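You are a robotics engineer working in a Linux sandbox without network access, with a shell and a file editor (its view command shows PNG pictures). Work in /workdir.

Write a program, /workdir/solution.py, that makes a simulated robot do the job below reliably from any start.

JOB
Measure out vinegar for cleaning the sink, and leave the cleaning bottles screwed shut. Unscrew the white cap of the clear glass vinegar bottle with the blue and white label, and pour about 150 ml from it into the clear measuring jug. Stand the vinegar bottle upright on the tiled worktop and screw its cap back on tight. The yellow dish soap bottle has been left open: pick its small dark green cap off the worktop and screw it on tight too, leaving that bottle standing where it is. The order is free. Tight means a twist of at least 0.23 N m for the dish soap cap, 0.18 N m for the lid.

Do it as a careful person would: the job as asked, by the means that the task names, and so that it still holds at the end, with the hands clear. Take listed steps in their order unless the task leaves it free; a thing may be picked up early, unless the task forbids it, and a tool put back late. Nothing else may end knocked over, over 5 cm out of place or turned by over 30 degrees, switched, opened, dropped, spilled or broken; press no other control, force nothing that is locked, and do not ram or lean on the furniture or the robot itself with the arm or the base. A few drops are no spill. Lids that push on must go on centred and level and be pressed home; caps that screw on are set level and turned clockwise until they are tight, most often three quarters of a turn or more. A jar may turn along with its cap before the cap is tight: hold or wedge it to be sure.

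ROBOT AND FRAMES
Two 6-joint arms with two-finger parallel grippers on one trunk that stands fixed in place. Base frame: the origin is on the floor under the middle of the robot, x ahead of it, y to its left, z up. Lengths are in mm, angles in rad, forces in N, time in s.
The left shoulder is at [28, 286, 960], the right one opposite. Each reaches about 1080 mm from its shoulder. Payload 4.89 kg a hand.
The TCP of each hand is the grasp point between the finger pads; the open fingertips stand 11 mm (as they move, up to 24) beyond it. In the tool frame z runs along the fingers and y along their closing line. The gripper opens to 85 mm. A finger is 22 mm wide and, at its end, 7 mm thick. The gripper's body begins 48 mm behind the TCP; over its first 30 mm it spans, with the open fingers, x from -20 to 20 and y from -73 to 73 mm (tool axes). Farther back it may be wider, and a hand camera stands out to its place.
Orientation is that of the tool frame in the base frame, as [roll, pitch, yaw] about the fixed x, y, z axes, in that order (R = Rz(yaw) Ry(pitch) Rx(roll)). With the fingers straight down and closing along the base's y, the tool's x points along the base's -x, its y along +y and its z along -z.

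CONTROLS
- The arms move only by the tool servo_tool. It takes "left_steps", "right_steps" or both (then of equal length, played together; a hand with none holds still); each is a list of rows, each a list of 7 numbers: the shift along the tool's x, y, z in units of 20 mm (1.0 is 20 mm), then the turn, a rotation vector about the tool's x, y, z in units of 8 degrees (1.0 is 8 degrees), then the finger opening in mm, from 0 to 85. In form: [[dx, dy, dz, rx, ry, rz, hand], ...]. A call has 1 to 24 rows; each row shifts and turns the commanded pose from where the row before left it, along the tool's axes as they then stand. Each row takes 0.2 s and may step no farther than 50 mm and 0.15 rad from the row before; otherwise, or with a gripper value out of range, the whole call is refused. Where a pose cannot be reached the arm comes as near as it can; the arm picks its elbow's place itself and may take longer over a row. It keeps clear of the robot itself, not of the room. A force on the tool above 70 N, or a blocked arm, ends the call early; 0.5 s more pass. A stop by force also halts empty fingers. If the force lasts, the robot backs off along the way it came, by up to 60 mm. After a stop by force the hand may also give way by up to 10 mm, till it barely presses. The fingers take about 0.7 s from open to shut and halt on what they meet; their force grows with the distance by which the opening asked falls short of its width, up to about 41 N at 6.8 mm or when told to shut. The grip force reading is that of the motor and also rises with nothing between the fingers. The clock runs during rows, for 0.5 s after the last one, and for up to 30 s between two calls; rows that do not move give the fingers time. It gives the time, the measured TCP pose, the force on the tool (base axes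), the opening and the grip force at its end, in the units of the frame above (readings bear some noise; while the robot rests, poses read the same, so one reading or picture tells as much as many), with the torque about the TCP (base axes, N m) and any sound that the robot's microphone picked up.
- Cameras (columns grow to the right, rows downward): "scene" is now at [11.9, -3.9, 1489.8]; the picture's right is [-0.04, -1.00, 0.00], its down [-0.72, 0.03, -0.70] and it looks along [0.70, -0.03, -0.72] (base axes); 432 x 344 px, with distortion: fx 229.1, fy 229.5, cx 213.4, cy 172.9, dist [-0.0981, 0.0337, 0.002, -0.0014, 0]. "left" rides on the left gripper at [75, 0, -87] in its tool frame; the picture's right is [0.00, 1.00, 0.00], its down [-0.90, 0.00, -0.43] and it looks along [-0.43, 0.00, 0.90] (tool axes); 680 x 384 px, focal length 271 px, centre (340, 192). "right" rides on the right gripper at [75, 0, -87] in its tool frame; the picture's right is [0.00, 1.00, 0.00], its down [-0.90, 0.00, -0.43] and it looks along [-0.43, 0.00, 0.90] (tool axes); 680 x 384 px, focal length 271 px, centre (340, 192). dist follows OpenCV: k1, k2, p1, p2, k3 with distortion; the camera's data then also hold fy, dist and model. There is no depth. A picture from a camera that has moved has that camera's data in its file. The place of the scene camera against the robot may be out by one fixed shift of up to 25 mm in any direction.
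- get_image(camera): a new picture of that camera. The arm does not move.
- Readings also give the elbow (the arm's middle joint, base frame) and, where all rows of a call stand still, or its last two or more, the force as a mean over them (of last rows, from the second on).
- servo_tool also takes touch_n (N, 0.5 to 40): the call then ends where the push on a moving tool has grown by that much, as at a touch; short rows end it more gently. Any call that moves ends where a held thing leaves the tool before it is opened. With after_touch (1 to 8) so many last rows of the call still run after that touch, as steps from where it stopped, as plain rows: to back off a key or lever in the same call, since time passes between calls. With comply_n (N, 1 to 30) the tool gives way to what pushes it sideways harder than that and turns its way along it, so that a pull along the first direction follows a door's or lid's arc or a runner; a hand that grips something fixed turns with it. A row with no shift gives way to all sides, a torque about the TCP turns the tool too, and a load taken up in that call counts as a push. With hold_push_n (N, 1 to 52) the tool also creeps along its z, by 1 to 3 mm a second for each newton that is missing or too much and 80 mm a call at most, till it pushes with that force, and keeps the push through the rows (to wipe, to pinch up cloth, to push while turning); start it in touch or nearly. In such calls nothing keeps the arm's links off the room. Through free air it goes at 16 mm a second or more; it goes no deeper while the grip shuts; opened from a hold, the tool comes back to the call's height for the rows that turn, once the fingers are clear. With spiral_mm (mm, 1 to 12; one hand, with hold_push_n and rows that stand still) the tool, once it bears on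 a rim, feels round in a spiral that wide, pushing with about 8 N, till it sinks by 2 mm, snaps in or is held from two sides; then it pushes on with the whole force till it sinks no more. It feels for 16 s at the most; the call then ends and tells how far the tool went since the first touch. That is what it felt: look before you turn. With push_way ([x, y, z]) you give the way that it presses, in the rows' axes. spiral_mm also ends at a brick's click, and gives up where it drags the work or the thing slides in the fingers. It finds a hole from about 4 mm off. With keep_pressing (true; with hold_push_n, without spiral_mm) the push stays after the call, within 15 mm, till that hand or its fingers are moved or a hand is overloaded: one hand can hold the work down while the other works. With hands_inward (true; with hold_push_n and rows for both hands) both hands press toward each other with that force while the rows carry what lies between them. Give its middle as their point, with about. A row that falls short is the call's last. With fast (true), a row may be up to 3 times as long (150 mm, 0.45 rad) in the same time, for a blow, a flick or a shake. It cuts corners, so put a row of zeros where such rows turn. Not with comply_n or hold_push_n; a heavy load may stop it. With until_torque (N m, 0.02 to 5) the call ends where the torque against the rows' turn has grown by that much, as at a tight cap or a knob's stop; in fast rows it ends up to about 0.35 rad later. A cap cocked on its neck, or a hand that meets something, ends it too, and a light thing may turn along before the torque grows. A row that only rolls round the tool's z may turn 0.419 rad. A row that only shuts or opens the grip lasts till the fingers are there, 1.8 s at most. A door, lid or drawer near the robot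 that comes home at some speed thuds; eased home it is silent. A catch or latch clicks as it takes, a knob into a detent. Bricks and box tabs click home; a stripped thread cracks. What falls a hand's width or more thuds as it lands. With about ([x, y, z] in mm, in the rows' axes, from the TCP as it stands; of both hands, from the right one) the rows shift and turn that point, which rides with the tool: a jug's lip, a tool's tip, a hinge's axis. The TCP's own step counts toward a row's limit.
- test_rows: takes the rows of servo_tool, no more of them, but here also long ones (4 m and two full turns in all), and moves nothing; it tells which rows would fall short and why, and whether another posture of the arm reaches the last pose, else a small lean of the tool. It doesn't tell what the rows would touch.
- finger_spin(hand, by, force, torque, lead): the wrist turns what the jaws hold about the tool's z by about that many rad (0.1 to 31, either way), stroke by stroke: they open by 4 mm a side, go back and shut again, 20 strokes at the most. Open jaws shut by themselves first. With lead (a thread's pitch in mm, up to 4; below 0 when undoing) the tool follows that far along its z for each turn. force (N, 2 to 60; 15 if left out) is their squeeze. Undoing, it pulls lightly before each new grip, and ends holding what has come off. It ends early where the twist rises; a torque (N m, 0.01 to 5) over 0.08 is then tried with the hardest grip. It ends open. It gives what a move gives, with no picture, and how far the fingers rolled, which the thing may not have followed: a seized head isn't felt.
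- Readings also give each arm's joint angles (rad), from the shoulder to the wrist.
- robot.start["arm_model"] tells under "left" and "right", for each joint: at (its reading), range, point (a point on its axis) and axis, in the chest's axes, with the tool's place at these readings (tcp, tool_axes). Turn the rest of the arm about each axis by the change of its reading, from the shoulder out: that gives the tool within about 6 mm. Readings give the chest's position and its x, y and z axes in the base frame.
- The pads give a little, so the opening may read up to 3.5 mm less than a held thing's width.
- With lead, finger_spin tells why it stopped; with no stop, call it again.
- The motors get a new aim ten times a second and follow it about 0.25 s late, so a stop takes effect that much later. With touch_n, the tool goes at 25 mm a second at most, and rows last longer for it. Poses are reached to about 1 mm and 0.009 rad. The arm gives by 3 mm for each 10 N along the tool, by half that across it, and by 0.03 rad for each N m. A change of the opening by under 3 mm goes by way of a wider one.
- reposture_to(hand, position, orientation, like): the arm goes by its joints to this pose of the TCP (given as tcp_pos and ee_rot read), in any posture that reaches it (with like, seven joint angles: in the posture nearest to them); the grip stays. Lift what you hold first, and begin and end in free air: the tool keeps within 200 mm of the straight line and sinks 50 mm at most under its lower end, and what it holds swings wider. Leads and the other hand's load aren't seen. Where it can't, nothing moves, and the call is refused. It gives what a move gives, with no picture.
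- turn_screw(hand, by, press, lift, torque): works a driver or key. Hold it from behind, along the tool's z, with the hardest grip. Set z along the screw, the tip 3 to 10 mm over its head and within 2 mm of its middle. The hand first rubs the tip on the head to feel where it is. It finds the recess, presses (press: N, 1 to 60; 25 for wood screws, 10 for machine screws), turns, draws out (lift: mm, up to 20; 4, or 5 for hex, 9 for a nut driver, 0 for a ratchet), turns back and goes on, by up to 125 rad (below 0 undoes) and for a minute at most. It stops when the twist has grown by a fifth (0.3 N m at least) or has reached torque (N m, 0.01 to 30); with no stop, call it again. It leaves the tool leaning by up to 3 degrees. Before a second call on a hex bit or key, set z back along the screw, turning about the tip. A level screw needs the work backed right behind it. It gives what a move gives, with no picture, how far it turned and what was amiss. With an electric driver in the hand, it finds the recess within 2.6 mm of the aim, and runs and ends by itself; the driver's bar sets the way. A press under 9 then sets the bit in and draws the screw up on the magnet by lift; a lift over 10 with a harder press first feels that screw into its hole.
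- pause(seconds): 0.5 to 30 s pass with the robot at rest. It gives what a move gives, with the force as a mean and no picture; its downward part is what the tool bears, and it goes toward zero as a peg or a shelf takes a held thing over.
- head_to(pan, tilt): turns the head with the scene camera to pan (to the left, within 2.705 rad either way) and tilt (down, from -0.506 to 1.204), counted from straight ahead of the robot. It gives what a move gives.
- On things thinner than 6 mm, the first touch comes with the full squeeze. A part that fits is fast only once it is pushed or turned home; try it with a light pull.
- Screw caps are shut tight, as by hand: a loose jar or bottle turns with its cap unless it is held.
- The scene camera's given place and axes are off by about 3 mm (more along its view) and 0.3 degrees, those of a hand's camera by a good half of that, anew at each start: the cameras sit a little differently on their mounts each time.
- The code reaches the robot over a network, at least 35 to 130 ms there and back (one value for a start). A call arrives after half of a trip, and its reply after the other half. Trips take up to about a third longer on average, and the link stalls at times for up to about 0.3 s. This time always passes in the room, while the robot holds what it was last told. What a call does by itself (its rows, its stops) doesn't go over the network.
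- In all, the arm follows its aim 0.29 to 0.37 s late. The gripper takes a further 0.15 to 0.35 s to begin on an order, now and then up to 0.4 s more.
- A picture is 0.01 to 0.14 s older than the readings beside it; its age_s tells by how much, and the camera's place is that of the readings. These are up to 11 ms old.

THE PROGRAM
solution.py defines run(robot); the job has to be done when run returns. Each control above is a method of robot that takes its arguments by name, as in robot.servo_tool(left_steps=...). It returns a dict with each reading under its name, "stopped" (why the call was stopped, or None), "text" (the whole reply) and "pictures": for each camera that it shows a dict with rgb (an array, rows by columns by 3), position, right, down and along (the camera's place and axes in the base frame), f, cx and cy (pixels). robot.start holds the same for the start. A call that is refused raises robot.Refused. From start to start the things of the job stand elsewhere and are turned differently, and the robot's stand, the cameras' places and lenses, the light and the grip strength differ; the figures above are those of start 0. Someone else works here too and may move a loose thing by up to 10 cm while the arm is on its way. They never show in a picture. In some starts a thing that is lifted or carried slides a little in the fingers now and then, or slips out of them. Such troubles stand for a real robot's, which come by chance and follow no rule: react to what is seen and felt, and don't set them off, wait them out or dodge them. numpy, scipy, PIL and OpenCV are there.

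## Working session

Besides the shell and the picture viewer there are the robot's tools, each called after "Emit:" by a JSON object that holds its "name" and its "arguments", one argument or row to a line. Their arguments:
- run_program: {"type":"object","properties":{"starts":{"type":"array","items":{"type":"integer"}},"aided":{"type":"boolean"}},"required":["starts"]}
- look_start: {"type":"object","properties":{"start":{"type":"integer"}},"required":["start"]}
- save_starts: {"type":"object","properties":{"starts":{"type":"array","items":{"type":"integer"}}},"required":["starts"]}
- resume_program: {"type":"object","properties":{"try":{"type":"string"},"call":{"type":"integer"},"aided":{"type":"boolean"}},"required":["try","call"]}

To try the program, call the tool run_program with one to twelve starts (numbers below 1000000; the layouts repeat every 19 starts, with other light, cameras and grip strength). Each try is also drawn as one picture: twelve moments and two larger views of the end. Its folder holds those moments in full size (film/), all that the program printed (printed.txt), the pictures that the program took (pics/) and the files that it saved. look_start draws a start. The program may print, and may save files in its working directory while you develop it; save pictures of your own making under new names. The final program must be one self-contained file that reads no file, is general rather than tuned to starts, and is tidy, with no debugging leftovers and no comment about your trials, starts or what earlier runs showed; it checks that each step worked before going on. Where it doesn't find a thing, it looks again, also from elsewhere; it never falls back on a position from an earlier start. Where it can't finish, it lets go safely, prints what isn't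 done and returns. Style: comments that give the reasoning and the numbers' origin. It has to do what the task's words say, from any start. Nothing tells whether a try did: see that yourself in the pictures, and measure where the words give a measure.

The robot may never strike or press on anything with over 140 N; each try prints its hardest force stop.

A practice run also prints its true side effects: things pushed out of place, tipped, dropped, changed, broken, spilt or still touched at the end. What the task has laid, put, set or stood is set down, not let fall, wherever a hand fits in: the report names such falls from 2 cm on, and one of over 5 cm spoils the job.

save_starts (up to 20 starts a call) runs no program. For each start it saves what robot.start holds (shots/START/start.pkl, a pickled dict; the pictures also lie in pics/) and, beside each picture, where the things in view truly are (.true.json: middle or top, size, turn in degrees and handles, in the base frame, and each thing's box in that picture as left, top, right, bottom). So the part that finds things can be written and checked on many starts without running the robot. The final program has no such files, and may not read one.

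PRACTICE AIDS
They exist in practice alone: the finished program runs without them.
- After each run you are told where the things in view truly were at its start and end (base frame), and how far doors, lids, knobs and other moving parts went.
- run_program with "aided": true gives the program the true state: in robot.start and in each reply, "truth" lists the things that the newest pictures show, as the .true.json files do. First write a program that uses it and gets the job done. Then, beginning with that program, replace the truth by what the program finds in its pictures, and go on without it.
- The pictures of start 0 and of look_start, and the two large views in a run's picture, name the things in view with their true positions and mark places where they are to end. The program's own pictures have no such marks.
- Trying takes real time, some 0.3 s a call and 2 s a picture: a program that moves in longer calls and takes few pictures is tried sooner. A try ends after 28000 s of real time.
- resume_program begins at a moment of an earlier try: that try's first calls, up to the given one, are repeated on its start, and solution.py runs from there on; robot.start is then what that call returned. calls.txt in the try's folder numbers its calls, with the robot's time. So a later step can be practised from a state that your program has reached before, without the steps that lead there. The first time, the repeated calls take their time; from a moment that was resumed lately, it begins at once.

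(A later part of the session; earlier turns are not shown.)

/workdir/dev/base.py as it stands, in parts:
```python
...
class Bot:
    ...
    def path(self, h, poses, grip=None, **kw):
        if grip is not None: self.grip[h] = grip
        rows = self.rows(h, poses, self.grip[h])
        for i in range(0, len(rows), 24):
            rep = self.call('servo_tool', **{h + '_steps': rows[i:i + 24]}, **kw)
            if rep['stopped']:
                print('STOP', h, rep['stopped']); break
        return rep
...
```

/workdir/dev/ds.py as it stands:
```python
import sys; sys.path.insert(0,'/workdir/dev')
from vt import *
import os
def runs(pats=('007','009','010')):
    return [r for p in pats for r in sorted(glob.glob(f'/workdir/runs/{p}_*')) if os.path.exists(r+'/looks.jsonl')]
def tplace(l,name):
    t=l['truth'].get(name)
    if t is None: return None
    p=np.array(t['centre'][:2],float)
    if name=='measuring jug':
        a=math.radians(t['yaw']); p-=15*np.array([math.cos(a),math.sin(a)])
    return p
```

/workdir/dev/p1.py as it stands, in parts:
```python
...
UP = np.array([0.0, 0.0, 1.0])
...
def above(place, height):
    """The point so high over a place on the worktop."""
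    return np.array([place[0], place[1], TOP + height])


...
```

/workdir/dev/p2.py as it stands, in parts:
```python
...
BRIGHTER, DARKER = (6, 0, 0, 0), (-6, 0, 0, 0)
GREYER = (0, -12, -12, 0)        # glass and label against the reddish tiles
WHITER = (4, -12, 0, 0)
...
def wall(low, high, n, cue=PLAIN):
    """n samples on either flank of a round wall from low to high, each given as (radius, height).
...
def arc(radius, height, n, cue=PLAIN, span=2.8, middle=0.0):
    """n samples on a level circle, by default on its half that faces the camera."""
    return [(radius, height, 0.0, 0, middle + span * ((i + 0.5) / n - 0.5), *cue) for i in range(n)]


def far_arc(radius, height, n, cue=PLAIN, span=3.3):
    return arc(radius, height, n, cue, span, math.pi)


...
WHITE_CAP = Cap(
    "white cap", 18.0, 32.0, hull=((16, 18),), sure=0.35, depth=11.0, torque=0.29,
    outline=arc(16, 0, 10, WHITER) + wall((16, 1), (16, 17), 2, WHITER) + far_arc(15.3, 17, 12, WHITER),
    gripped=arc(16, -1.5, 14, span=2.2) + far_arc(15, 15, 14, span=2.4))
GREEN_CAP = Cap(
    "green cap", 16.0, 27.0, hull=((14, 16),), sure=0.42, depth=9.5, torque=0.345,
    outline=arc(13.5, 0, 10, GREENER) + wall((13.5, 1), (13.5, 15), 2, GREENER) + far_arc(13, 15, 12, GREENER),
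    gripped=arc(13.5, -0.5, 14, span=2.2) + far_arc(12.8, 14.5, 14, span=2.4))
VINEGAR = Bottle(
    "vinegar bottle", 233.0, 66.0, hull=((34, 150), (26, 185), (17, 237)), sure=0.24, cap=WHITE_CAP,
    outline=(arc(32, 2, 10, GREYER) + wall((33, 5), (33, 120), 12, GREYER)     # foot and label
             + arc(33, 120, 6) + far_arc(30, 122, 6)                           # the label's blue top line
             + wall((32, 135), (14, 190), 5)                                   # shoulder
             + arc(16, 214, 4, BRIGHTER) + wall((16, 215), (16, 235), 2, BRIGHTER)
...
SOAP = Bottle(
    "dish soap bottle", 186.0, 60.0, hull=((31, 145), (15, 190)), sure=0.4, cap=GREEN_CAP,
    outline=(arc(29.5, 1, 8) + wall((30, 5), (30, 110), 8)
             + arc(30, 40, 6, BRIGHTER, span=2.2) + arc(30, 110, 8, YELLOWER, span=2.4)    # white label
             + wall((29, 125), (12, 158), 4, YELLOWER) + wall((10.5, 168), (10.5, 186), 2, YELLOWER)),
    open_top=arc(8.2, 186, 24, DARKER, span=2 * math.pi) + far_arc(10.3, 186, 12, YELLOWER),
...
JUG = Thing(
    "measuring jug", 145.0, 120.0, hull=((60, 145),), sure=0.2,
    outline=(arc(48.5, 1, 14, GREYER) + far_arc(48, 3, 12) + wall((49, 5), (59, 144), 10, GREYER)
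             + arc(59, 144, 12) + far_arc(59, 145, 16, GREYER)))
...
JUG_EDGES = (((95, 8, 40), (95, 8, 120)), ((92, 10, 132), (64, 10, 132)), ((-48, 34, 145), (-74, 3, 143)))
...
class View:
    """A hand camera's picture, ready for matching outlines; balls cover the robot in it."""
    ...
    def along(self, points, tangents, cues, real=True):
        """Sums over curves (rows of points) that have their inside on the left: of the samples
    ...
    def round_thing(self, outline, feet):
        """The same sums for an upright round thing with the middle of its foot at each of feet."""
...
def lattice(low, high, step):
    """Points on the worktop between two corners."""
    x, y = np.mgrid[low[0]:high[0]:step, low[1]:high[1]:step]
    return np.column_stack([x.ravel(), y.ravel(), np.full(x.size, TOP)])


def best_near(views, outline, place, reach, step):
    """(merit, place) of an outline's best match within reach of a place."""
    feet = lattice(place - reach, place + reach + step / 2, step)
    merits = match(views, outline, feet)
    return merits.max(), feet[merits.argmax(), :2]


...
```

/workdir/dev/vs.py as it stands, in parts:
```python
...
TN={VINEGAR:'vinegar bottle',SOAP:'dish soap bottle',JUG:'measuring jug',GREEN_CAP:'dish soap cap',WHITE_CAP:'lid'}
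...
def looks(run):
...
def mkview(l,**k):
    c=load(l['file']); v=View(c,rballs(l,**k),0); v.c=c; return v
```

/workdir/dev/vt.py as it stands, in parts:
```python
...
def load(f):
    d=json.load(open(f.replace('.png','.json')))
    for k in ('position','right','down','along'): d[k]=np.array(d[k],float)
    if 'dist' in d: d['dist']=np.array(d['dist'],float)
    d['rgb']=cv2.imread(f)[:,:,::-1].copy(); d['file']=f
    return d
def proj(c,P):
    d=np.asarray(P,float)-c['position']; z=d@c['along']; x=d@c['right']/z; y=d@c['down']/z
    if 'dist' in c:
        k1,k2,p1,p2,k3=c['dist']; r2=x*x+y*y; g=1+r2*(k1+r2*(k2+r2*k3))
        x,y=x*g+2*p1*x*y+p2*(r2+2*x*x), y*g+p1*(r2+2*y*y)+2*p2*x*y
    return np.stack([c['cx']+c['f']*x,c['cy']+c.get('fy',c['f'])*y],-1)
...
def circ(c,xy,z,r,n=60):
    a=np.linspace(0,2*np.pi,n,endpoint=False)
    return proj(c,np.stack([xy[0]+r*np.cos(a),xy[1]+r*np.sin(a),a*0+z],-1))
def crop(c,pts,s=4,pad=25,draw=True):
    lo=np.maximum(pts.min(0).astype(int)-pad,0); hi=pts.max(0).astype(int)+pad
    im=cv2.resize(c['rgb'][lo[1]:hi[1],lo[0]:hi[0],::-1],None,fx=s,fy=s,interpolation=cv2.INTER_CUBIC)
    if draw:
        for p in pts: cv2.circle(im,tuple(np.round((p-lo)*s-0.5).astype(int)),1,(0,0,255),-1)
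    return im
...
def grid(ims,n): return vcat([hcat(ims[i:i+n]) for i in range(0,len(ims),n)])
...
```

View /tmp/a.png

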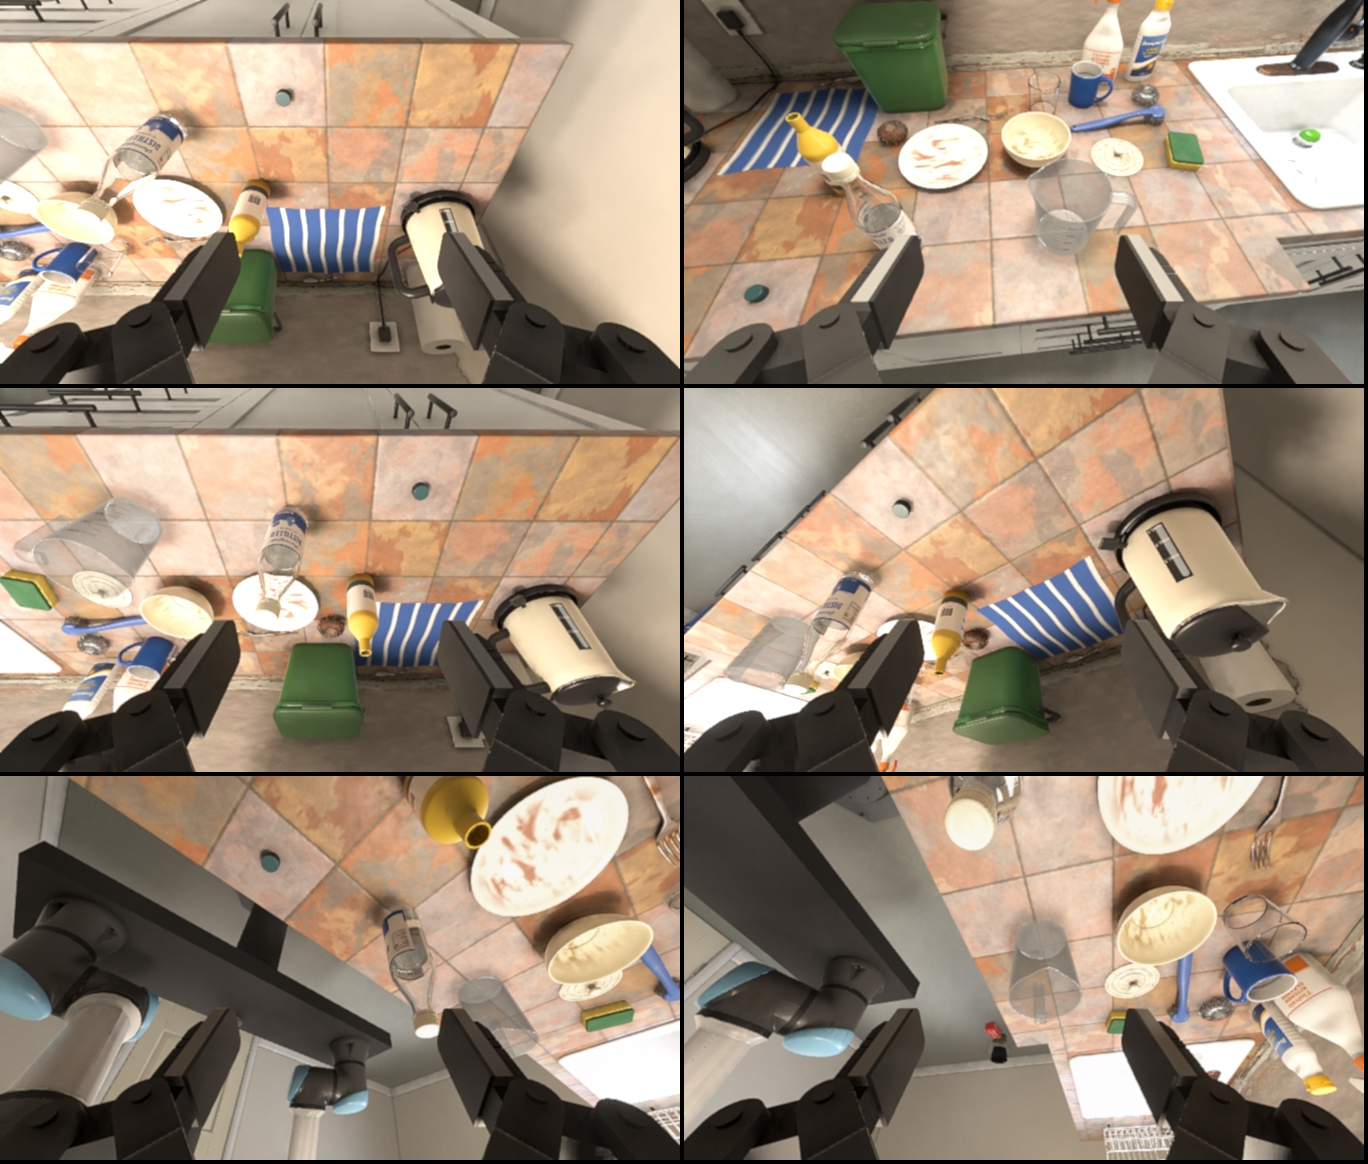

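```bash
cd /workdir && cat > dev/t6.py <<'E'
"""grids of match sums for survey/search views -> /tmp/g_*.pkl"""
import sys; sys.path.insert(0,'/workdir/dev')
from vs import *
import pickle
cv2.setNumThreads(1)
def places(L,i):
    l=L[i]
    if l['truth']:
        w=l['truth']['tiled worktop']['top']
        return {th:tplace(l,TN[th]) for th in (VINEGAR,SOAP,JUG,GREEN_CAP) if TN[th] in l['truth'] and l['truth'][TN[th]]['foot_top_z'][0]<908},w[0]-372,w[1]+704
    while len(L[i]['places'])==0: i+=1
    g=[l for l in L if 'green cap' in l['places']][0]['places']['green cap']
    return {th:np.array(L[i]['places'][th.name]) for th in (VINEGAR,SOAP,JUG,GREEN_CAP) if th.name in L[i]['places']},g[0]-82,g[1]+474
if __name__=='__main__':
  R=runs(('007','009','010','011','012','013'))[int(sys.argv[1])::2]
  for r in R:
    L=looks(r); out=[]
    idx=[i for i,l in enumerate(L) if l['tag']=='survey']; last=idx[-1]
    idx+=[i for i,l in enumerate(L) if l['tag'].startswith('search')][:7]
    _,front,end=places(L,last); feet=lattice(np.array([front,-650.]),np.array([front+450,end]),4.)
    for i in idx:
        v=mkview(L[i]); P=places(L,max(i,last))[0]
        G={th.name:np.concatenate([v.round_thing(th.outline,f) for f in np.array_split(feet,10)],1).astype(np.float16) for th in (VINEGAR,SOAP,JUG,GREEN_CAP)}
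        out.append((L[i]['tag'],L[i]['file'],{t.name:p for t,p in P.items()},G))
    pickle.dump((feet,out),open('/tmp/g_'+r.split('/')[-1]+'.pkl','wb'))
E
time (python3 dev/t6.py 0 & python3 dev/t6.py 1; wait)
cat > dev/t7.py <<'E'
import sys; sys.path.insert(0,'/workdir/dev')
from vs import *
import pickle
D=[(f,)+pickle.load(open(f,'rb')) for f in sorted(glob.glob('/tmp/g_*.pkl'))]
TH={t.name:t for t in TN}
def mer(S,floor,gain,blank):
    seen,edge,cued,cue=S
    return edge/(np.maximum(seen,.5)+blank)*np.clip(floor+gain*(cue+1e-6)/(cued+1e-6),0,1)*(seen>.45)
for name in ('vinegar bottle','dish soap bottle','measuring jug','green cap'):
    th=TH[name]; print(name); cases={1:[],3:[]}
    for f,feet,out in D:
        sv=[o for o in out if o[0]=='survey']
        for grp in [[o] for o in out]+[sv]:
            P=grp[-1][2]; S=sum(o[3][name].astype(np.float32) for o in grp); ok=np.ones(len(feet),bool); near=None
            for n,p in P.items():
                d=np.linalg.norm(feet[:,:2]-p,axis=1)
                if n==name: near=d<7; ok&=d>40
                else: ok&=d>(th.width+TH[n].width)/2-10
            if near is None and name=='vinegar bottle': continue
            ok&=S[1]/(S[0]+.25)>.1
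            cases[1 if len(grp)==1 else 3].append((S[:,near] if near is not None and S[0,near].max()>.7 else None,S[:,ok]))
    for floor,gain,blank in ((.2,1,.25),(.4,.8,.25),(.5,.5,.25),(.6,.6,.25),(.8,.5,.25),(1,0,.25),(.5,.7,.5)):
        s=''
        for k in (1,3):
            T=[mer(a,floor,gain,blank).max() for a,b in cases[k] if a is not None]; F=[mer(b,floor,gain,blank).max() for a,b in cases[k] if b.size]
            s+=f'  | {k}: true {np.percentile(T,[0,5,20,50]).round(2)} false {np.percentile(F,[50,90,100]).round(2)}'
        print('  ',floor,gain,blank,s)
E
python3 dev/t7.py
```

```text
vinegar bottle
   0.2 1 0.25   | 1: true [0.09 0.18 0.25 0.4 ] false [0.13 0.22 0.26]  | 3: true [0.17 0.25 0.29 0.45] false [0.1  0.12 0.12]
   0.4 0.8 0.25   | 1: true [0.16 0.23 0.3  0.42] false [0.15 0.24 0.27]  | 3: true [0.21 0.29 0.33 0.48] false [0.13 0.14 0.15]
   0.5 0.5 0.25   | 1: true [0.19 0.23 0.28 0.37] false [0.15 0.22 0.26]  | 3: true [0.22 0.28 0.32 0.43] false [0.14 0.15 0.15]
   0.6 0.6 0.25   | 1: true [0.23 0.27 0.34 0.44] false [0.18 0.26 0.31]  | 3: true [0.27 0.34 0.38 0.49] false [0.16 0.18 0.18]
   0.8 0.5 0.25   | 1: true [0.3  0.35 0.38 0.45] false [0.21 0.29 0.38]  | 3: true [0.33 0.39 0.45 0.49] false [0.21 0.23 0.24]
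   1 0 0.25   | 1: true [0.35 0.36 0.39 0.46] false [0.25 0.34 0.44]  | 3: true [0.37 0.39 0.45 0.49] false [0.27 0.3  0.31]
   0.5 0.7 0.5   | 1: true [0.16 0.21 0.26 0.35] false [0.13 0.21 0.22]  | 3: true [0.22 0.29 0.33 0.45] false [0.12 0.14 0.15]
dish soap bottle
   0.2 1 0.25   | 1: true [0.17 0.31 0.49 0.6 ] false [0.11 0.22 0.3 ]  | 3: true [0.47 0.5  0.57 0.65] false [0.1  0.12 0.14]
   0.4 0.8 0.25   | 1: true [0.2  0.35 0.49 0.61] false [0.15 0.23 0.3 ]  | 3: true [0.5  0.51 0.58 0.65] false [0.13 0.15 0.17]
   0.5 0.5 0.25   | 1: true [0.18 0.32 0.48 0.58] false [0.15 0.21 0.29]  | 3: true [0.44 0.47 0.52 0.6 ] false [0.14 0.15 0.17]
   0.6 0.6 0.25   | 1: true [0.22 0.38 0.49 0.61] false [0.19 0.24 0.3 ]  | 3: true [0.5  0.51 0.58 0.65] false [0.17 0.18 0.2 ]
   0.8 0.5 0.25   | 1: true [0.24 0.41 0.49 0.61] false [0.23 0.27 0.32]  | 3: true [0.5  0.51 0.58 0.65] false [0.21 0.23 0.24]
   1 0 0.25   | 1: true [0.24 0.41 0.49 0.61] false [0.27 0.32 0.36]  | 3: true [0.5  0.51 0.58 0.65] false [0.24 0.26 0.27]
   0.5 0.7 0.5   | 1: true [0.17 0.3  0.4  0.5 ] false [0.13 0.18 0.22]  | 3: true [0.46 0.48 0.53 0.6 ] false [0.13 0.15 0.16]
measuring jug
   0.2 1 0.25   | 1: true [0.09 0.17 0.23 0.27] false [0.14 0.2  0.23]  | 3: true [0.22 0.23 0.25 0.28] false [0.11 0.13 0.17]
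   0.4 0.8 0.25   | 1: true [0.16 0.21 0.27 0.32] false [0.17 0.21 0.24]  | 3: true [0.27 0.28 0.3  0.33] false [0.14 0.16 0.2 ]
   0.5 0.5 0.25   | 1: true [0.18 0.22 0.26 0.3 ] false [0.16 0.2  0.22]  | 3: true [0.26 0.27 0.29 0.31] false [0.14 0.16 0.19]
   0.6 0.6 0.25   | 1: true [0.22 0.26 0.31 0.36] false [0.2  0.24 0.27]  | 3: true [0.31 0.32 0.34 0.38] false [0.17 0.19 0.22]
   0.8 0.5 0.25   | 1: true [0.28 0.32 0.35 0.41] false [0.23 0.27 0.3 ]  | 3: true [0.35 0.37 0.39 0.43] false [0.21 0.23 0.26]
   1 0 0.25   | 1: true [0.3  0.33 0.36 0.41] false [0.28 0.31 0.36]  | 3: true [0.35 0.37 0.39 0.43] false [0.24 0.27 0.27]
   0.5 0.7 0.5   | 1: true [0.16 0.2  0.24 0.28] false [0.15 0.18 0.21]  | 3: true [0.26 0.27 0.3  0.32] false [0.14 0.16 0.19]
green cap
   0.2 1 0.25   | 1: true [0.29 0.37 0.47 0.62] false [0.22 0.29 0.38]  | 3: true [0.47 0.5  0.53 0.62] false [0.17 0.19 0.23]
   0.4 0.8 0.25   | 1: true [0.36 0.43 0.52 0.65] false [0.25 0.32 0.41]  | 3: true [0.52 0.55 0.59 0.66] false [0.21 0.23 0.26]
   0.5 0.5 0.25   | 1: true [0.36 0.4  0.48 0.58] false [0.24 0.3  0.36]  | 3: true [0.48 0.5  0.54 0.59] false [0.21 0.23 0.25]
   0.6 0.6 0.25   | 1: true [0.43 0.48 0.58 0.67] false [0.29 0.36 0.43]  | 3: true [0.57 0.6  0.65 0.71] false [0.25 0.27 0.3 ]
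   0.8 0.5 0.25   | 1: true [0.52 0.56 0.62 0.67] false [0.34 0.4  0.45]  | 3: true [0.61 0.63 0.69 0.71] false [0.3  0.33 0.35]
   1 0 0.25   | 1: true [0.54 0.57 0.62 0.67] false [0.4  0.46 0.63]  | 3: true [0.61 0.63 0.69 0.71] false [0.37 0.39 0.41]
   0.5 0.7 0.5   | 1: true [0.33 0.38 0.46 0.55] false [0.22 0.28 0.35]  | 3: true [0.51 0.54 0.57 0.64] false [0.2  0.23 0.27]
real	2m31.149s
user	4m16.162s
sys	0m18.403s
```

```bash
cd /workdir && cat > /tmp/a.py <<'E'
import sys; sys.path.insert(0,'/workdir/dev')
from vs import *
ims=[]
for r in ('013_start57','013_start95'):
  for l in looks('runs/'+r):
    if not l['tag'].startswith(('far','near')): continue
    name=l['tag'].split('_')[1]; t=l['truth'][name]
    if t['centre'][2]>930: continue
    c=load(l['file']); uv=proj(c,t['centre'])
    if not(40<uv[0]<640 and 40<uv[1]<344): continue
    near=l['tag'][0]=='n'
    if name!='lid' and not near and t['tilt']==0: continue
    im=crop(c,uv[None],s=2 if near else 4,pad=40 if near else 20,draw=False); cv2.putText(im,f"{l['n']} {t['tilt']}",(5,15),0,.5,(0,0,255),1); ims.append(im)
cv2.imwrite('/tmp/a.png',grid(ims,8))
E
python3 /tmp/a.py
```

```text
(no output)
```

View /tmp/a.png

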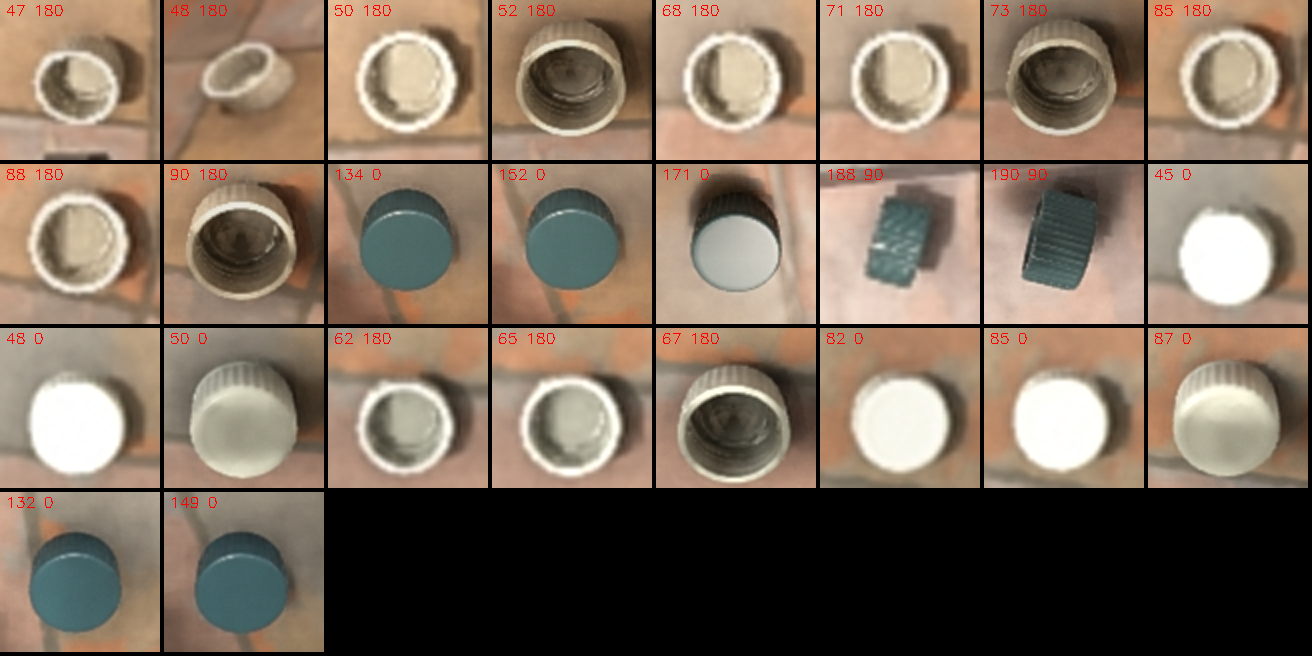

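```bash
cd /workdir && cat > dev/t8.py <<'E'
import sys; sys.path.insert(0,'/workdir/dev')
from t6 import *
def mer(S,floor=.8,gain=.5):
    seen,edge,cued,cue=S
    return edge/(np.maximum(seen,.5)+.25)*np.clip(floor+gain*(cue+1e-6)/(cued+1e-6),0,1)*(seen>.45)
O={'cur':WHITE_CAP.outline,
 'topcue':arc(16,0,8)+wall((16,1),(16,17),2)+far_arc(15.7,17.5,14,WHITER),
 'top2':arc(16,0,8)+wall((16,1),(16,17),2)+far_arc(15.7,17.5,14,WHITER)+arc(15.3,17.5,8,BRIGHTER),
 'top3':arc(16,0,8)+wall((16,1),(16,17),2)+far_arc(15.7,17.5,14,(0,-12,0,0))+arc(15.3,17.5,8),
}
H=arc(14.2,18,8,DARKER,span=2)+far_arc(13.5,2,8,span=2)
T={k:[] for k in O};F={k:[] for k in O}
for r in ('012_start88','013_start57','013_start95'):
  L=looks('runs/'+r)
  for i,l in enumerate(L):
    if r[:3]=='012':
        if not 50<l['n']<130: continue
        p=np.array([553.,-303]); tilt=180; front,end=502,622
    else:
        t=l['truth']['lid']; front,end=448,670
        if t['centre'][2]!=912: continue
        p=tplace(l,'lid'); tilt=t['tilt']
    v=mkview(l); feet=lattice(np.array([front,-650.]),np.array([front+450,end]),4.); feet=feet[np.linalg.norm(feet[:,:2]-p,axis=1)>40]
    s=''
    for k,o in O.items():
        f=lattice(p-6,p+6,.5); S=v.round_thing(o,f); m=mer(S); 
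        M=np.concatenate([mer(v.round_thing(o,g)) for g in np.array_split(feet,10)]); q=feet[M.argmax(),:2]; fm=mer(v.round_thing(o,lattice(q-5,q+5,.5))).max()
        F[k].append(fm)
        if S[0].max()>.7: T[k].append(m.max())
        s+=f' | {m.max():.2f} {f[m.argmax(),:2]-p} F{fm:.2f} {q.astype(int)}'
    if S[0].max()>.7: print(r[-2:],l['n'],l['tag'][:4],tilt,s,'H',v.round_thing(H,f[m.argmax()][None])[[1,3],0].round(2))
for k in O: print(k,np.percentile(T[k],[0,10,50]).round(2),np.percentile(F[k],[50,90,100]).round(2))
E
python3 dev/t8.py
cat > dev/t9.py <<'E'
import sys; sys.path.insert(0,'/workdir/dev')
from t6 import *
YAW={'012_start58':-135,'012_start72':-172,'012_start73':-13,'012_start74':142,'012_start88':-168,'012_start59':-157}
azimuths = np.radians(np.arange(0, 360, 1.5)); turns = Rotation.from_rotvec(np.outer(-azimuths, UP)).as_matrix()
edges = [np.linspace(a, b, 6) for a, b in JUG_EDGES]; edges += [edge[::-1] * [1, -1, 1] for edge in edges]
tangents = np.vstack([np.gradient(edge, axis=0) for edge in edges]) @ turns
for r in runs(('007','009','010','011','012','013')):
    L=looks(r); idx=[i for i,l in enumerate(L) if l['tag']=='survey']; V=[mkview(L[i]) for i in idx]
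    p=best_near(V,JUG.outline,places(L,idx[-1])[0][JUG],8,1)[1]; yaw=math.radians(YAW.get(r[-11:]) or L[0]['truth'][TN[JUG]]['yaw'])
    points = above(p, 0) + np.vstack(edges) @ turns
    seen,edge,cued,cue=sum(v.along(points,tangents,GREYER) for v in V); s=''
    near=np.cos(azimuths-yaw)>math.cos(.1); far=np.cos(azimuths-yaw)<math.cos(.4)
    for fl in (.2,.5,.8,1.3):
        m=edge/(np.maximum(seen,.5)+.25)*np.clip(fl+(1.3-fl)*cue/(cued+1e-6),0,1)
        s+=f' | {m[near].max():.2f} {m[far].max():.2f} x{m[near].max()/m[far].max():.1f}'
    print(r[-7:],round(math.degrees(yaw)),s)
E
python3 dev/t9.py
```

```text
88 51 reco 180  | 0.39 [ 2.5 -0.5] F0.44 [578 150] | 0.34 [ 3. -1.] F0.53 [574 146] | 0.39 [-2.5  1.5] F0.47 [578 150] | 0.42 [-2.   1.5] F0.51 [574 146] H [ 0.67 -0.48]
88 54 hold 180  | 0.37 [-0.5 -6. ] F0.28 [ 522 -570] | 0.48 [-0.5 -5. ] F0.31 [ 838 -558] | 0.47 [-1. -4.] F0.33 [ 522 -542] | 0.53 [-0.5 -3. ] F0.30 [ 838 -558] H [ 0.59 -0.32]
88 65 unsc 180  | 0.27 [ 1.  -1.5] F0.43 [582 146] | 0.30 [ 1.5 -1.5] F0.48 [582 146] | 0.41 [1.5 0. ] F0.44 [578 146] | 0.42 [ 2. -1.] F0.52 [582 146] H [ 0.68 -0.38]
88 68 unsc 180  | 0.31 [-1.  0.] F0.45 [582 150] | 0.41 [-1.  1.] F0.54 [582 150] | 0.43 [-1.   1.5] F0.45 [582 150] | 0.49 [-0.5  2. ] F0.55 [582 150] H [ 0.62 -0.32]
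88 70 sear 180  | 0.51 [-1. -4.] F0.37 [ 510 -570] | 0.53 [-1. -3.] F0.34 [ 514 -546] | 0.52 [-1.5 -3. ] F0.36 [ 514 -546] | 0.53 [-1.  -2.5] F0.30 [ 834 -558] H [0.45 0.02]
88 76 sear 180  | 0.36 [-3.5 -5.5] F0.30 [ 830 -562] | 0.48 [-3.  -4.5] F0.35 [ 830 -562] | 0.40 [-2.  -0.5] F0.32 [ 830 -562] | 0.53 [-3. -4.] F0.32 [ 830 -562] H [0.52 0.5 ]
88 78 pour 180  | 0.39 [-3.5 -5.5] F0.28 [ 830 -562] | 0.55 [-2.5 -4. ] F0.34 [ 902 -578] | 0.47 [-3.  -3.5] F0.30 [ 830 -562] | 0.58 [-2. -3.] F0.30 [ 830 -562] H [0.56 0.42]
88 104 unsc 180  | 0.33 [ 3. -4.] F0.42 [582 146] | 0.43 [ 3. -3.] F0.47 [582 146] | 0.45 [ 1.5 -0.5] F0.43 [578 146] | 0.50 [ 2.5 -2. ] F0.51 [582 146] H [ 0.63 -0.07]
88 107 unsc 180  | 0.29 [-1.   0.5] F0.46 [582 150] | 0.38 [-1.5  1.5] F0.54 [582 150] | 0.41 [-1.   1.5] F0.44 [582 150] | 0.47 [-0.5  2.5] F0.54 [582 150] H [ 0.62 -0.27]
88 113 pick 180  | 0.37 [ 3. -1.] F0.47 [578 150] | 0.32 [ 3. -1.] F0.58 [578 150] | 0.37 [-2.5  2. ] F0.47 [578 150] | 0.40 [-1.5  1.5] F0.53 [574 146] H [ 0.62 -0.47]
88 122 sear 180  | 0.33 [-3.5 -5. ] F0.25 [ 666 -506] | 0.47 [-2.5 -4.5] F0.32 [ 834 -554] | 0.41 [-3.5 -2. ] F0.29 [ 834 -554] | 0.52 [-2.  -2.5] F0.29 [ 834 -554] H [0.47 0.03]
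57 47 far_ 180  | 0.54 [ 0.5 -2. ] F0.38 [836 330] | 0.55 [-1. -1.] F0.41 [528 202] | 0.57 [-2.  -0.5] F0.31 [528 202] | 0.57 [-2.  -0.5] F0.44 [528 202] H [ 0.44 -0.24]
57 48 far_ 180  | 0.57 [2.5 0. ] F0.40 [532 194] | 0.57 [ 2. -1.] F0.46 [532 194] | 0.55 [ 1.5 -1. ] F0.41 [532 194] | 0.55 [ 1.5 -1. ] F0.43 [528 190] H [0.4  0.36]
57 50 far_ 180  | 0.71 [ 0.5 -0.5] F0.43 [832 134] | 0.71 [ 0.  -0.5] F0.43 [832 134] | 0.67 [ 0.  -0.5] F0.35 [772  38] | 0.67 [ 0.  -0.5] F0.36 [828 134] H [0.58 0.1 ]
57 52 near 180  | 0.63 [ 0.  -0.5] F0.37 [832 278] | 0.59 [-1.  -0.5] F0.24 [752  86] | 0.58 [-0.5 -0.5] F0.26 [752  86] | 0.58 [-0.5 -0.5] F0.25 [736 110] H [0.66 0.5 ]
57 68 far_ 180  | 0.64 [ 0.5 -2. ] F0.38 [836 330] | 0.63 [ 0.5 -1.5] F0.41 [528 202] | 0.62 [ 0.  -1.5] F0.32 [528 202] | 0.62 [ 0.  -1.5] F0.44 [528 202] H [ 0.58 -0.04]
57 69 far_ 180  | 0.60 [2.5 0. ] F0.39 [532 194] | 0.60 [ 2.  -1.5] F0.45 [532 194] | 0.58 [ 1.5 -1.5] F0.41 [532 194] | 0.58 [ 1.5 -1.5] F0.43 [528 190] H [0.42 0.44]
57 71 far_ 180  | 0.67 [ 0.5 -1. ] F0.39 [836 282] | 0.67 [ 0. -1.] F0.44 [752 206] | 0.65 [-0.5 -1. ] F0.32 [528 202] | 0.65 [-0.5 -1. ] F0.44 [528 202] H [0.56 0.05]
57 73 near 180  | 0.61 [ 0.  -1.5] F0.24 [532 186] | 0.57 [-1.  -1.5] F0.36 [524 202] | 0.55 [-0.5 -1.5] F0.27 [532 202] | 0.55 [-0.5 -1.5] F0.32 [532 202] H [0.61 0.5 ]
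57 85 far_ 180  | 0.69 [-0.5 -0.5] F0.39 [836 330] | 0.69 [-0.5 -1. ] F0.42 [528 202] | 0.67 [-1. -1.] F0.32 [528 198] | 0.67 [-1. -1.] F0.46 [528 202] H [0.57 0.32]
57 88 far_ 180  | 0.70 [ 0.  -1.5] F0.34 [832 234] | 0.69 [-0.5 -2. ] F0.43 [528 202] | 0.68 [-1.  -1.5] F0.34 [528 202] | 0.68 [-1.  -1.5] F0.47 [528 202] H [0.59 0.12]
57 90 near 180  | 0.58 [-0.5 -1.5] F0.21 [688 250] | 0.55 [-1.5 -1.5] F0.23 [632 614] | 0.57 [-2.  -1.5] F0.24 [596 506] | 0.57 [-2.  -1.5] F0.17 [788 178] H [0.69 0.48]
95 45 far_ 0  | 0.65 [ 5.5 -1.5] F0.39 [844 330] | 0.63 [ 4.5 -1.5] F0.50 [532 202] | 0.65 [ 4.  -1.5] F0.38 [532 202] | 0.65 [ 4.  -1.5] F0.49 [532 202] H [ 0.49 -0.49]
95 46 far_ 0  | 0.63 [-2.5 -5.5] F0.41 [528 194] | 0.63 [-2.5 -6. ] F0.47 [528 190] | 0.61 [-2.5 -6. ] F0.42 [528 190] | 0.61 [-2.5 -6. ] F0.42 [524 190] H [ 0.2  -0.39]
95 48 far_ 0  | 0.67 [ 5.5 -1.5] F0.39 [844 330] | 0.66 [ 4.5 -1.5] F0.50 [532 202] | 0.66 [ 4.5 -1.5] F0.37 [532 202] | 0.66 [ 4.5 -1.5] F0.48 [532 202] H [ 0.43 -0.45]
95 50 near 0  | 0.64 [ 4.  -0.5] F0.32 [532 202] | 0.61 [ 3.5 -0.5] F0.40 [532 202] | 0.61 [ 3.5 -0.5] F0.33 [532 202] | 0.61 [ 3.5 -0.5] F0.36 [532 202] H [ 0.27 -0.33]
95 62 far_ 180  | 0.67 [ 5.5 -1. ] F0.38 [844 330] | 0.67 [ 5.5 -1.5] F0.51 [532 202] | 0.66 [ 5.5 -0.5] F0.38 [532 202] | 0.66 [ 5.5 -0.5] F0.49 [532 202] H [0.51 0.26]
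95 63 far_ 180  | 0.61 [-2. -3.] F0.42 [528 190] | 0.60 [-2. -3.] F0.47 [528 190] | 0.48 [-3.  -4.5] F0.43 [528 190] | 0.57 [-2.5 -3. ] F0.44 [524 190] H [0.33 0.45]
95 65 far_ 180  | 0.70 [ 5.5 -0.5] F0.38 [844 330] | 0.70 [ 5.5 -1. ] F0.50 [532 202] | 0.69 [ 5.5 -0.5] F0.37 [532 202] | 0.69 [ 5.5 -0.5] F0.49 [532 202] H [0.6  0.32]
95 67 near 180  | 0.69 [ 5.5 -0.5] F0.35 [532 202] | 0.68 [ 5.5 -0.5] F0.56 [532 202] | 0.66 [ 5.5 -0.5] F0.51 [532 198] | 0.68 [ 5.5 -0.5] F0.51 [532 198] H [0.65 0.5 ]
95 82 far_ 0  | 0.74 [ 4.5 -1. ] F0.38 [844 330] | 0.73 [ 4. -1.] F0.49 [532 202] | 0.72 [ 3.5 -1.5] F0.37 [532 202] | 0.72 [ 3.5 -1.5] F0.49 [532 202] H [ 0.45 -0.47]
95 85 far_ 0  | 0.73 [ 4.5 -1. ] F0.39 [844 230] | 0.72 [ 4. -1.] F0.53 [532 202] | 0.72 [ 3.5 -1. ] F0.41 [532 202] | 0.72 [ 3.5 -1. ] F0.52 [532 202] H [ 0.48 -0.47]
95 87 near 0  | 0.69 [3.5 0. ] F0.25 [568 602] | 0.65 [3. 0.] F0.26 [768 162] | 0.64 [3. 0.] F0.32 [768 162] | 0.64 [3. 0.] F0.23 [764 158] H [ 0.31 -0.4 ]
cur [0.27 0.33 0.62] [0.38 0.44 0.47]
topcue [0.3  0.39 0.6 ] [0.45 0.53 0.58]
top2 [0.37 0.41 0.58] [0.37 0.44 0.51]
top3 [0.4  0.47 0.58] [0.43 0.52 0.55]
_start1 -135  | 0.11 0.02 x4.7 | 0.16 0.05 x3.3 | 0.21 0.07 x2.9 | 0.23 0.09 x2.6
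start16 -13  | 0.07 0.07 x1.0 | 0.13 0.11 x1.2 | 0.19 0.15 x1.3 | 0.22 0.16 x1.4
_start3 74  | 0.13 0.06 x2.0 | 0.21 0.10 x2.2 | 0.29 0.13 x2.3 | 0.33 0.14 x2.3
start21 -157  | 0.21 0.03 x8.1 | 0.27 0.05 x5.4 | 0.32 0.07 x4.4 | 0.32 0.09 x3.7
start26 -105  | 0.15 0.05 x3.1 | 0.22 0.07 x3.1 | 0.29 0.10 x2.8 | 0.31 0.12 x2.5
start42 67  | 0.16 0.07 x2.4 | 0.23 0.10 x2.2 | 0.30 0.14 x2.1 | 0.32 0.17 x1.9
start43 -103  | 0.10 0.04 x2.7 | 0.18 0.07 x2.5 | 0.26 0.10 x2.6 | 0.31 0.12 x2.6
start44 -122  | 0.17 0.04 x4.6 | 0.23 0.06 x3.5 | 0.29 0.11 x2.6 | 0.30 0.14 x2.1
start46 -106  | 0.15 0.07 x2.2 | 0.21 0.10 x2.0 | 0.28 0.14 x2.0 | 0.29 0.15 x1.9
start47 -2  | 0.10 0.06 x1.6 | 0.15 0.10 x1.5 | 0.21 0.15 x1.4 | 0.24 0.17 x1.4
start48 78  | 0.12 0.08 x1.6 | 0.18 0.11 x1.6 | 0.24 0.15 x1.6 | 0.27 0.17 x1.6
start49 60  | 0.11 0.03 x3.3 | 0.17 0.07 x2.6 | 0.23 0.10 x2.3 | 0.26 0.12 x2.1
start51 -178  | 0.27 0.10 x2.8 | 0.34 0.13 x2.7 | 0.41 0.16 x2.5 | 0.41 0.17 x2.5
start52 -165  | 0.22 0.07 x2.9 | 0.26 0.13 x2.1 | 0.30 0.18 x1.6 | 0.30 0.21 x1.4
start56 25  | 0.07 0.03 x1.9 | 0.13 0.07 x1.8 | 0.18 0.10 x1.8 | 0.22 0.13 x1.8
start57 -105  | 0.07 0.05 x1.6 | 0.13 0.07 x1.8 | 0.19 0.10 x1.8 | 0.21 0.12 x1.8
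start69 -168  | 0.20 0.07 x2.7 | 0.26 0.11 x2.3 | 0.31 0.15 x2.1 | 0.32 0.16 x1.9
start58 -135  | 0.10 0.04 x2.8 | 0.16 0.07 x2.4 | 0.22 0.10 x2.2 | 0.25 0.12 x2.1
start59 -157  | 0.21 0.03 x7.5 | 0.27 0.06 x4.4 | 0.31 0.10 x3.2 | 0.31 0.12 x2.5
start72 -172  | 0.22 0.03 x7.3 | 0.29 0.06 x5.1 | 0.35 0.08 x4.3 | 0.36 0.10 x3.6
start73 -13  | 0.03 0.06 x0.4 | 0.10 0.09 x1.2 | 0.18 0.12 x1.5 | 0.24 0.14 x1.7
start74 142  | 0.18 0.04 x4.2 | 0.23 0.08 x3.0 | 0.29 0.11 x2.6 | 0.29 0.13 x2.2
start88 -168  | 0.17 0.07 x2.3 | 0.23 0.11 x2.1 | 0.30 0.15 x2.0 | 0.32 0.17 x1.9
start57 -105  | 0.08 0.05 x1.8 | 0.14 0.07 x1.9 | 0.20 0.10 x1.9 | 0.23 0.12 x1.9
start76 -105  | 0.07 0.03 x2.5 | 0.12 0.06 x2.0 | 0.17 0.10 x1.7 | 0.20 0.13 x1.6
start95 -105  | 0.09 0.04 x2.3 | 0.14 0.07 x2.1 | 0.19 0.10 x2.0 | 0.22 0.12 x1.9
```

```bash
cd /workdir && grep -h '   top' runs/01[123]_*/printed.txt | cut -c1-150 | grep -v np.float | sort | awk 'NF>8'; cat > /tmp/a.py <<'E'
import sys; sys.path.insert(0,'/workdir/dev')
from vs import *
ims=[]
for r in runs(('011','012','013')):
  for l in [l for l in looks(r) if l['tag']=='unscrew'][:2]:
    c=load(l['file']); v=View(c,np.zeros((0,4)),0); p=np.array(l['places']['vinegar bottle']); m,q=best_near([v],VINEGAR.shut_top,p,15,.5)
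    im=crop(c,np.vstack([circ(c,q,903+234.5,15.3,30),circ(c,q,903+214,16,30)]),s=3,pad=12); cv2.putText(im,f"{r[-2:]} {m:.2f}",(5,15),0,.5,(0,0,255),1); ims.append(im)
cv2.imwrite('/tmp/a.png',grid(ims,6))
E
python3 /tmp/a.py
```

```text
   top dish soap bottle False [[624.0, 212.7]]  [[0.03], [0.63]]
   top dish soap bottle False [[659.0, 332.4]]  [[0.02], [0.57]]
   top dish soap bottle False [[663.1, 162.6]]  [[0.02], [0.61]]
   top dish soap bottle False [[679.3, 347.4]]  [[0.02], [0.64]]
   top dish soap bottle False [[762.6, 277.3]]  [[0.03], [0.59]]
   top dish soap bottle False [[765.6, 268.7]]  [[0.03], [0.61]]
   top dish soap bottle True [[622.8, 214.2], [624.8, 213.2]]  [[0.68, 0.66], [0.0, 0.0]]
   top dish soap bottle True [[660.2, 333.3], [661.2, 333.0]]  [[0.73, 0.7], [0.01, 0.0]]
   top dish soap bottle True [[664.2, 162.0], [664.4, 161.7]]  [[0.66, 0.65], [0.0, 0.01]]
   top dish soap bottle True [[681.4, 346.5], [677.6, 347.2]]  [[0.67, 0.68], [0.0, 0.01]]
   top dish soap bottle True [[762.2, 278.4], [763.4, 278.2]]  [[0.68, 0.66], [0.01, 0.01]]
   top dish soap bottle True [[764.8, 269.0], [766.0, 268.8]]  [[0.66, 0.71], [0.0, 0.03]]
   top vinegar bottle False [[560.6, 74.8], [556.6, 74.6]]  [[0.11, 0.12], [0.59, 0.64]]
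   top vinegar bottle False [[593.0, -31.8], [594.8, -31.4]] err [-0.1 -0.6] [[0.05, 0.14], [0.35, 0.67]]
   top vinegar bottle False [[596.5, 50.9], [596.8, 53.6]]  [[0.09, 0.12], [0.53, 0.58]]
   top vinegar bottle False [[598.3, -32.9], [590.8, -30.9]] err [ 0.5 -0.9] [[0.05, 0.1], [0.3, 0.66]]
   top vinegar bottle False [[607.6, 111.8], [614.4, 109.8]]  [[0.1, 0.13], [0.54, 0.6]]
   top vinegar bottle False [[625.1, -3.6], [622.1, -2.1]]  [[0.09, 0.09], [0.53, 0.63]]
   top vinegar bottle False [[637.4, 35.2], [630.7, 29.4]]  [[0.1, 0.12], [0.55, 0.66]]
   top vinegar bottle True [[535.4, 79.2], [535.4, 79.2]]  [[0.51, 0.54], [0.31, 0.26]]
   top vinegar bottle True [[555.2, 360.5], [555.0, 360.5]]  [[0.56, 0.54], [0.31, 0.34]]
   top vinegar bottle True [[559.0, 325.6], [559.8, 325.1]]  [[0.52, 0.55], [0.29, 0.4]]
   top vinegar bottle True [[628.7, -23.9], [628.4, -24.2]]  [[0.46, 0.58], [0.29, 0.34]]
   top vinegar bottle True [[631.7, -21.9], [631.7, -22.2]]  [[0.49, 0.52], [0.28, 0.31]]
   top vinegar bottle True [[631.8, -22.3], [631.8, -22.0]]  [[0.49, 0.53], [0.29, 0.32]]
   top vinegar bottle True [[632.0, -22.2], [632.0, -22.2]]  [[0.49, 0.54], [0.29, 0.32]]
   top vinegar bottle True [[632.6, 31.8], [632.8, 31.6]]  [[0.51, 0.54], [0.31, 0.29]]
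```

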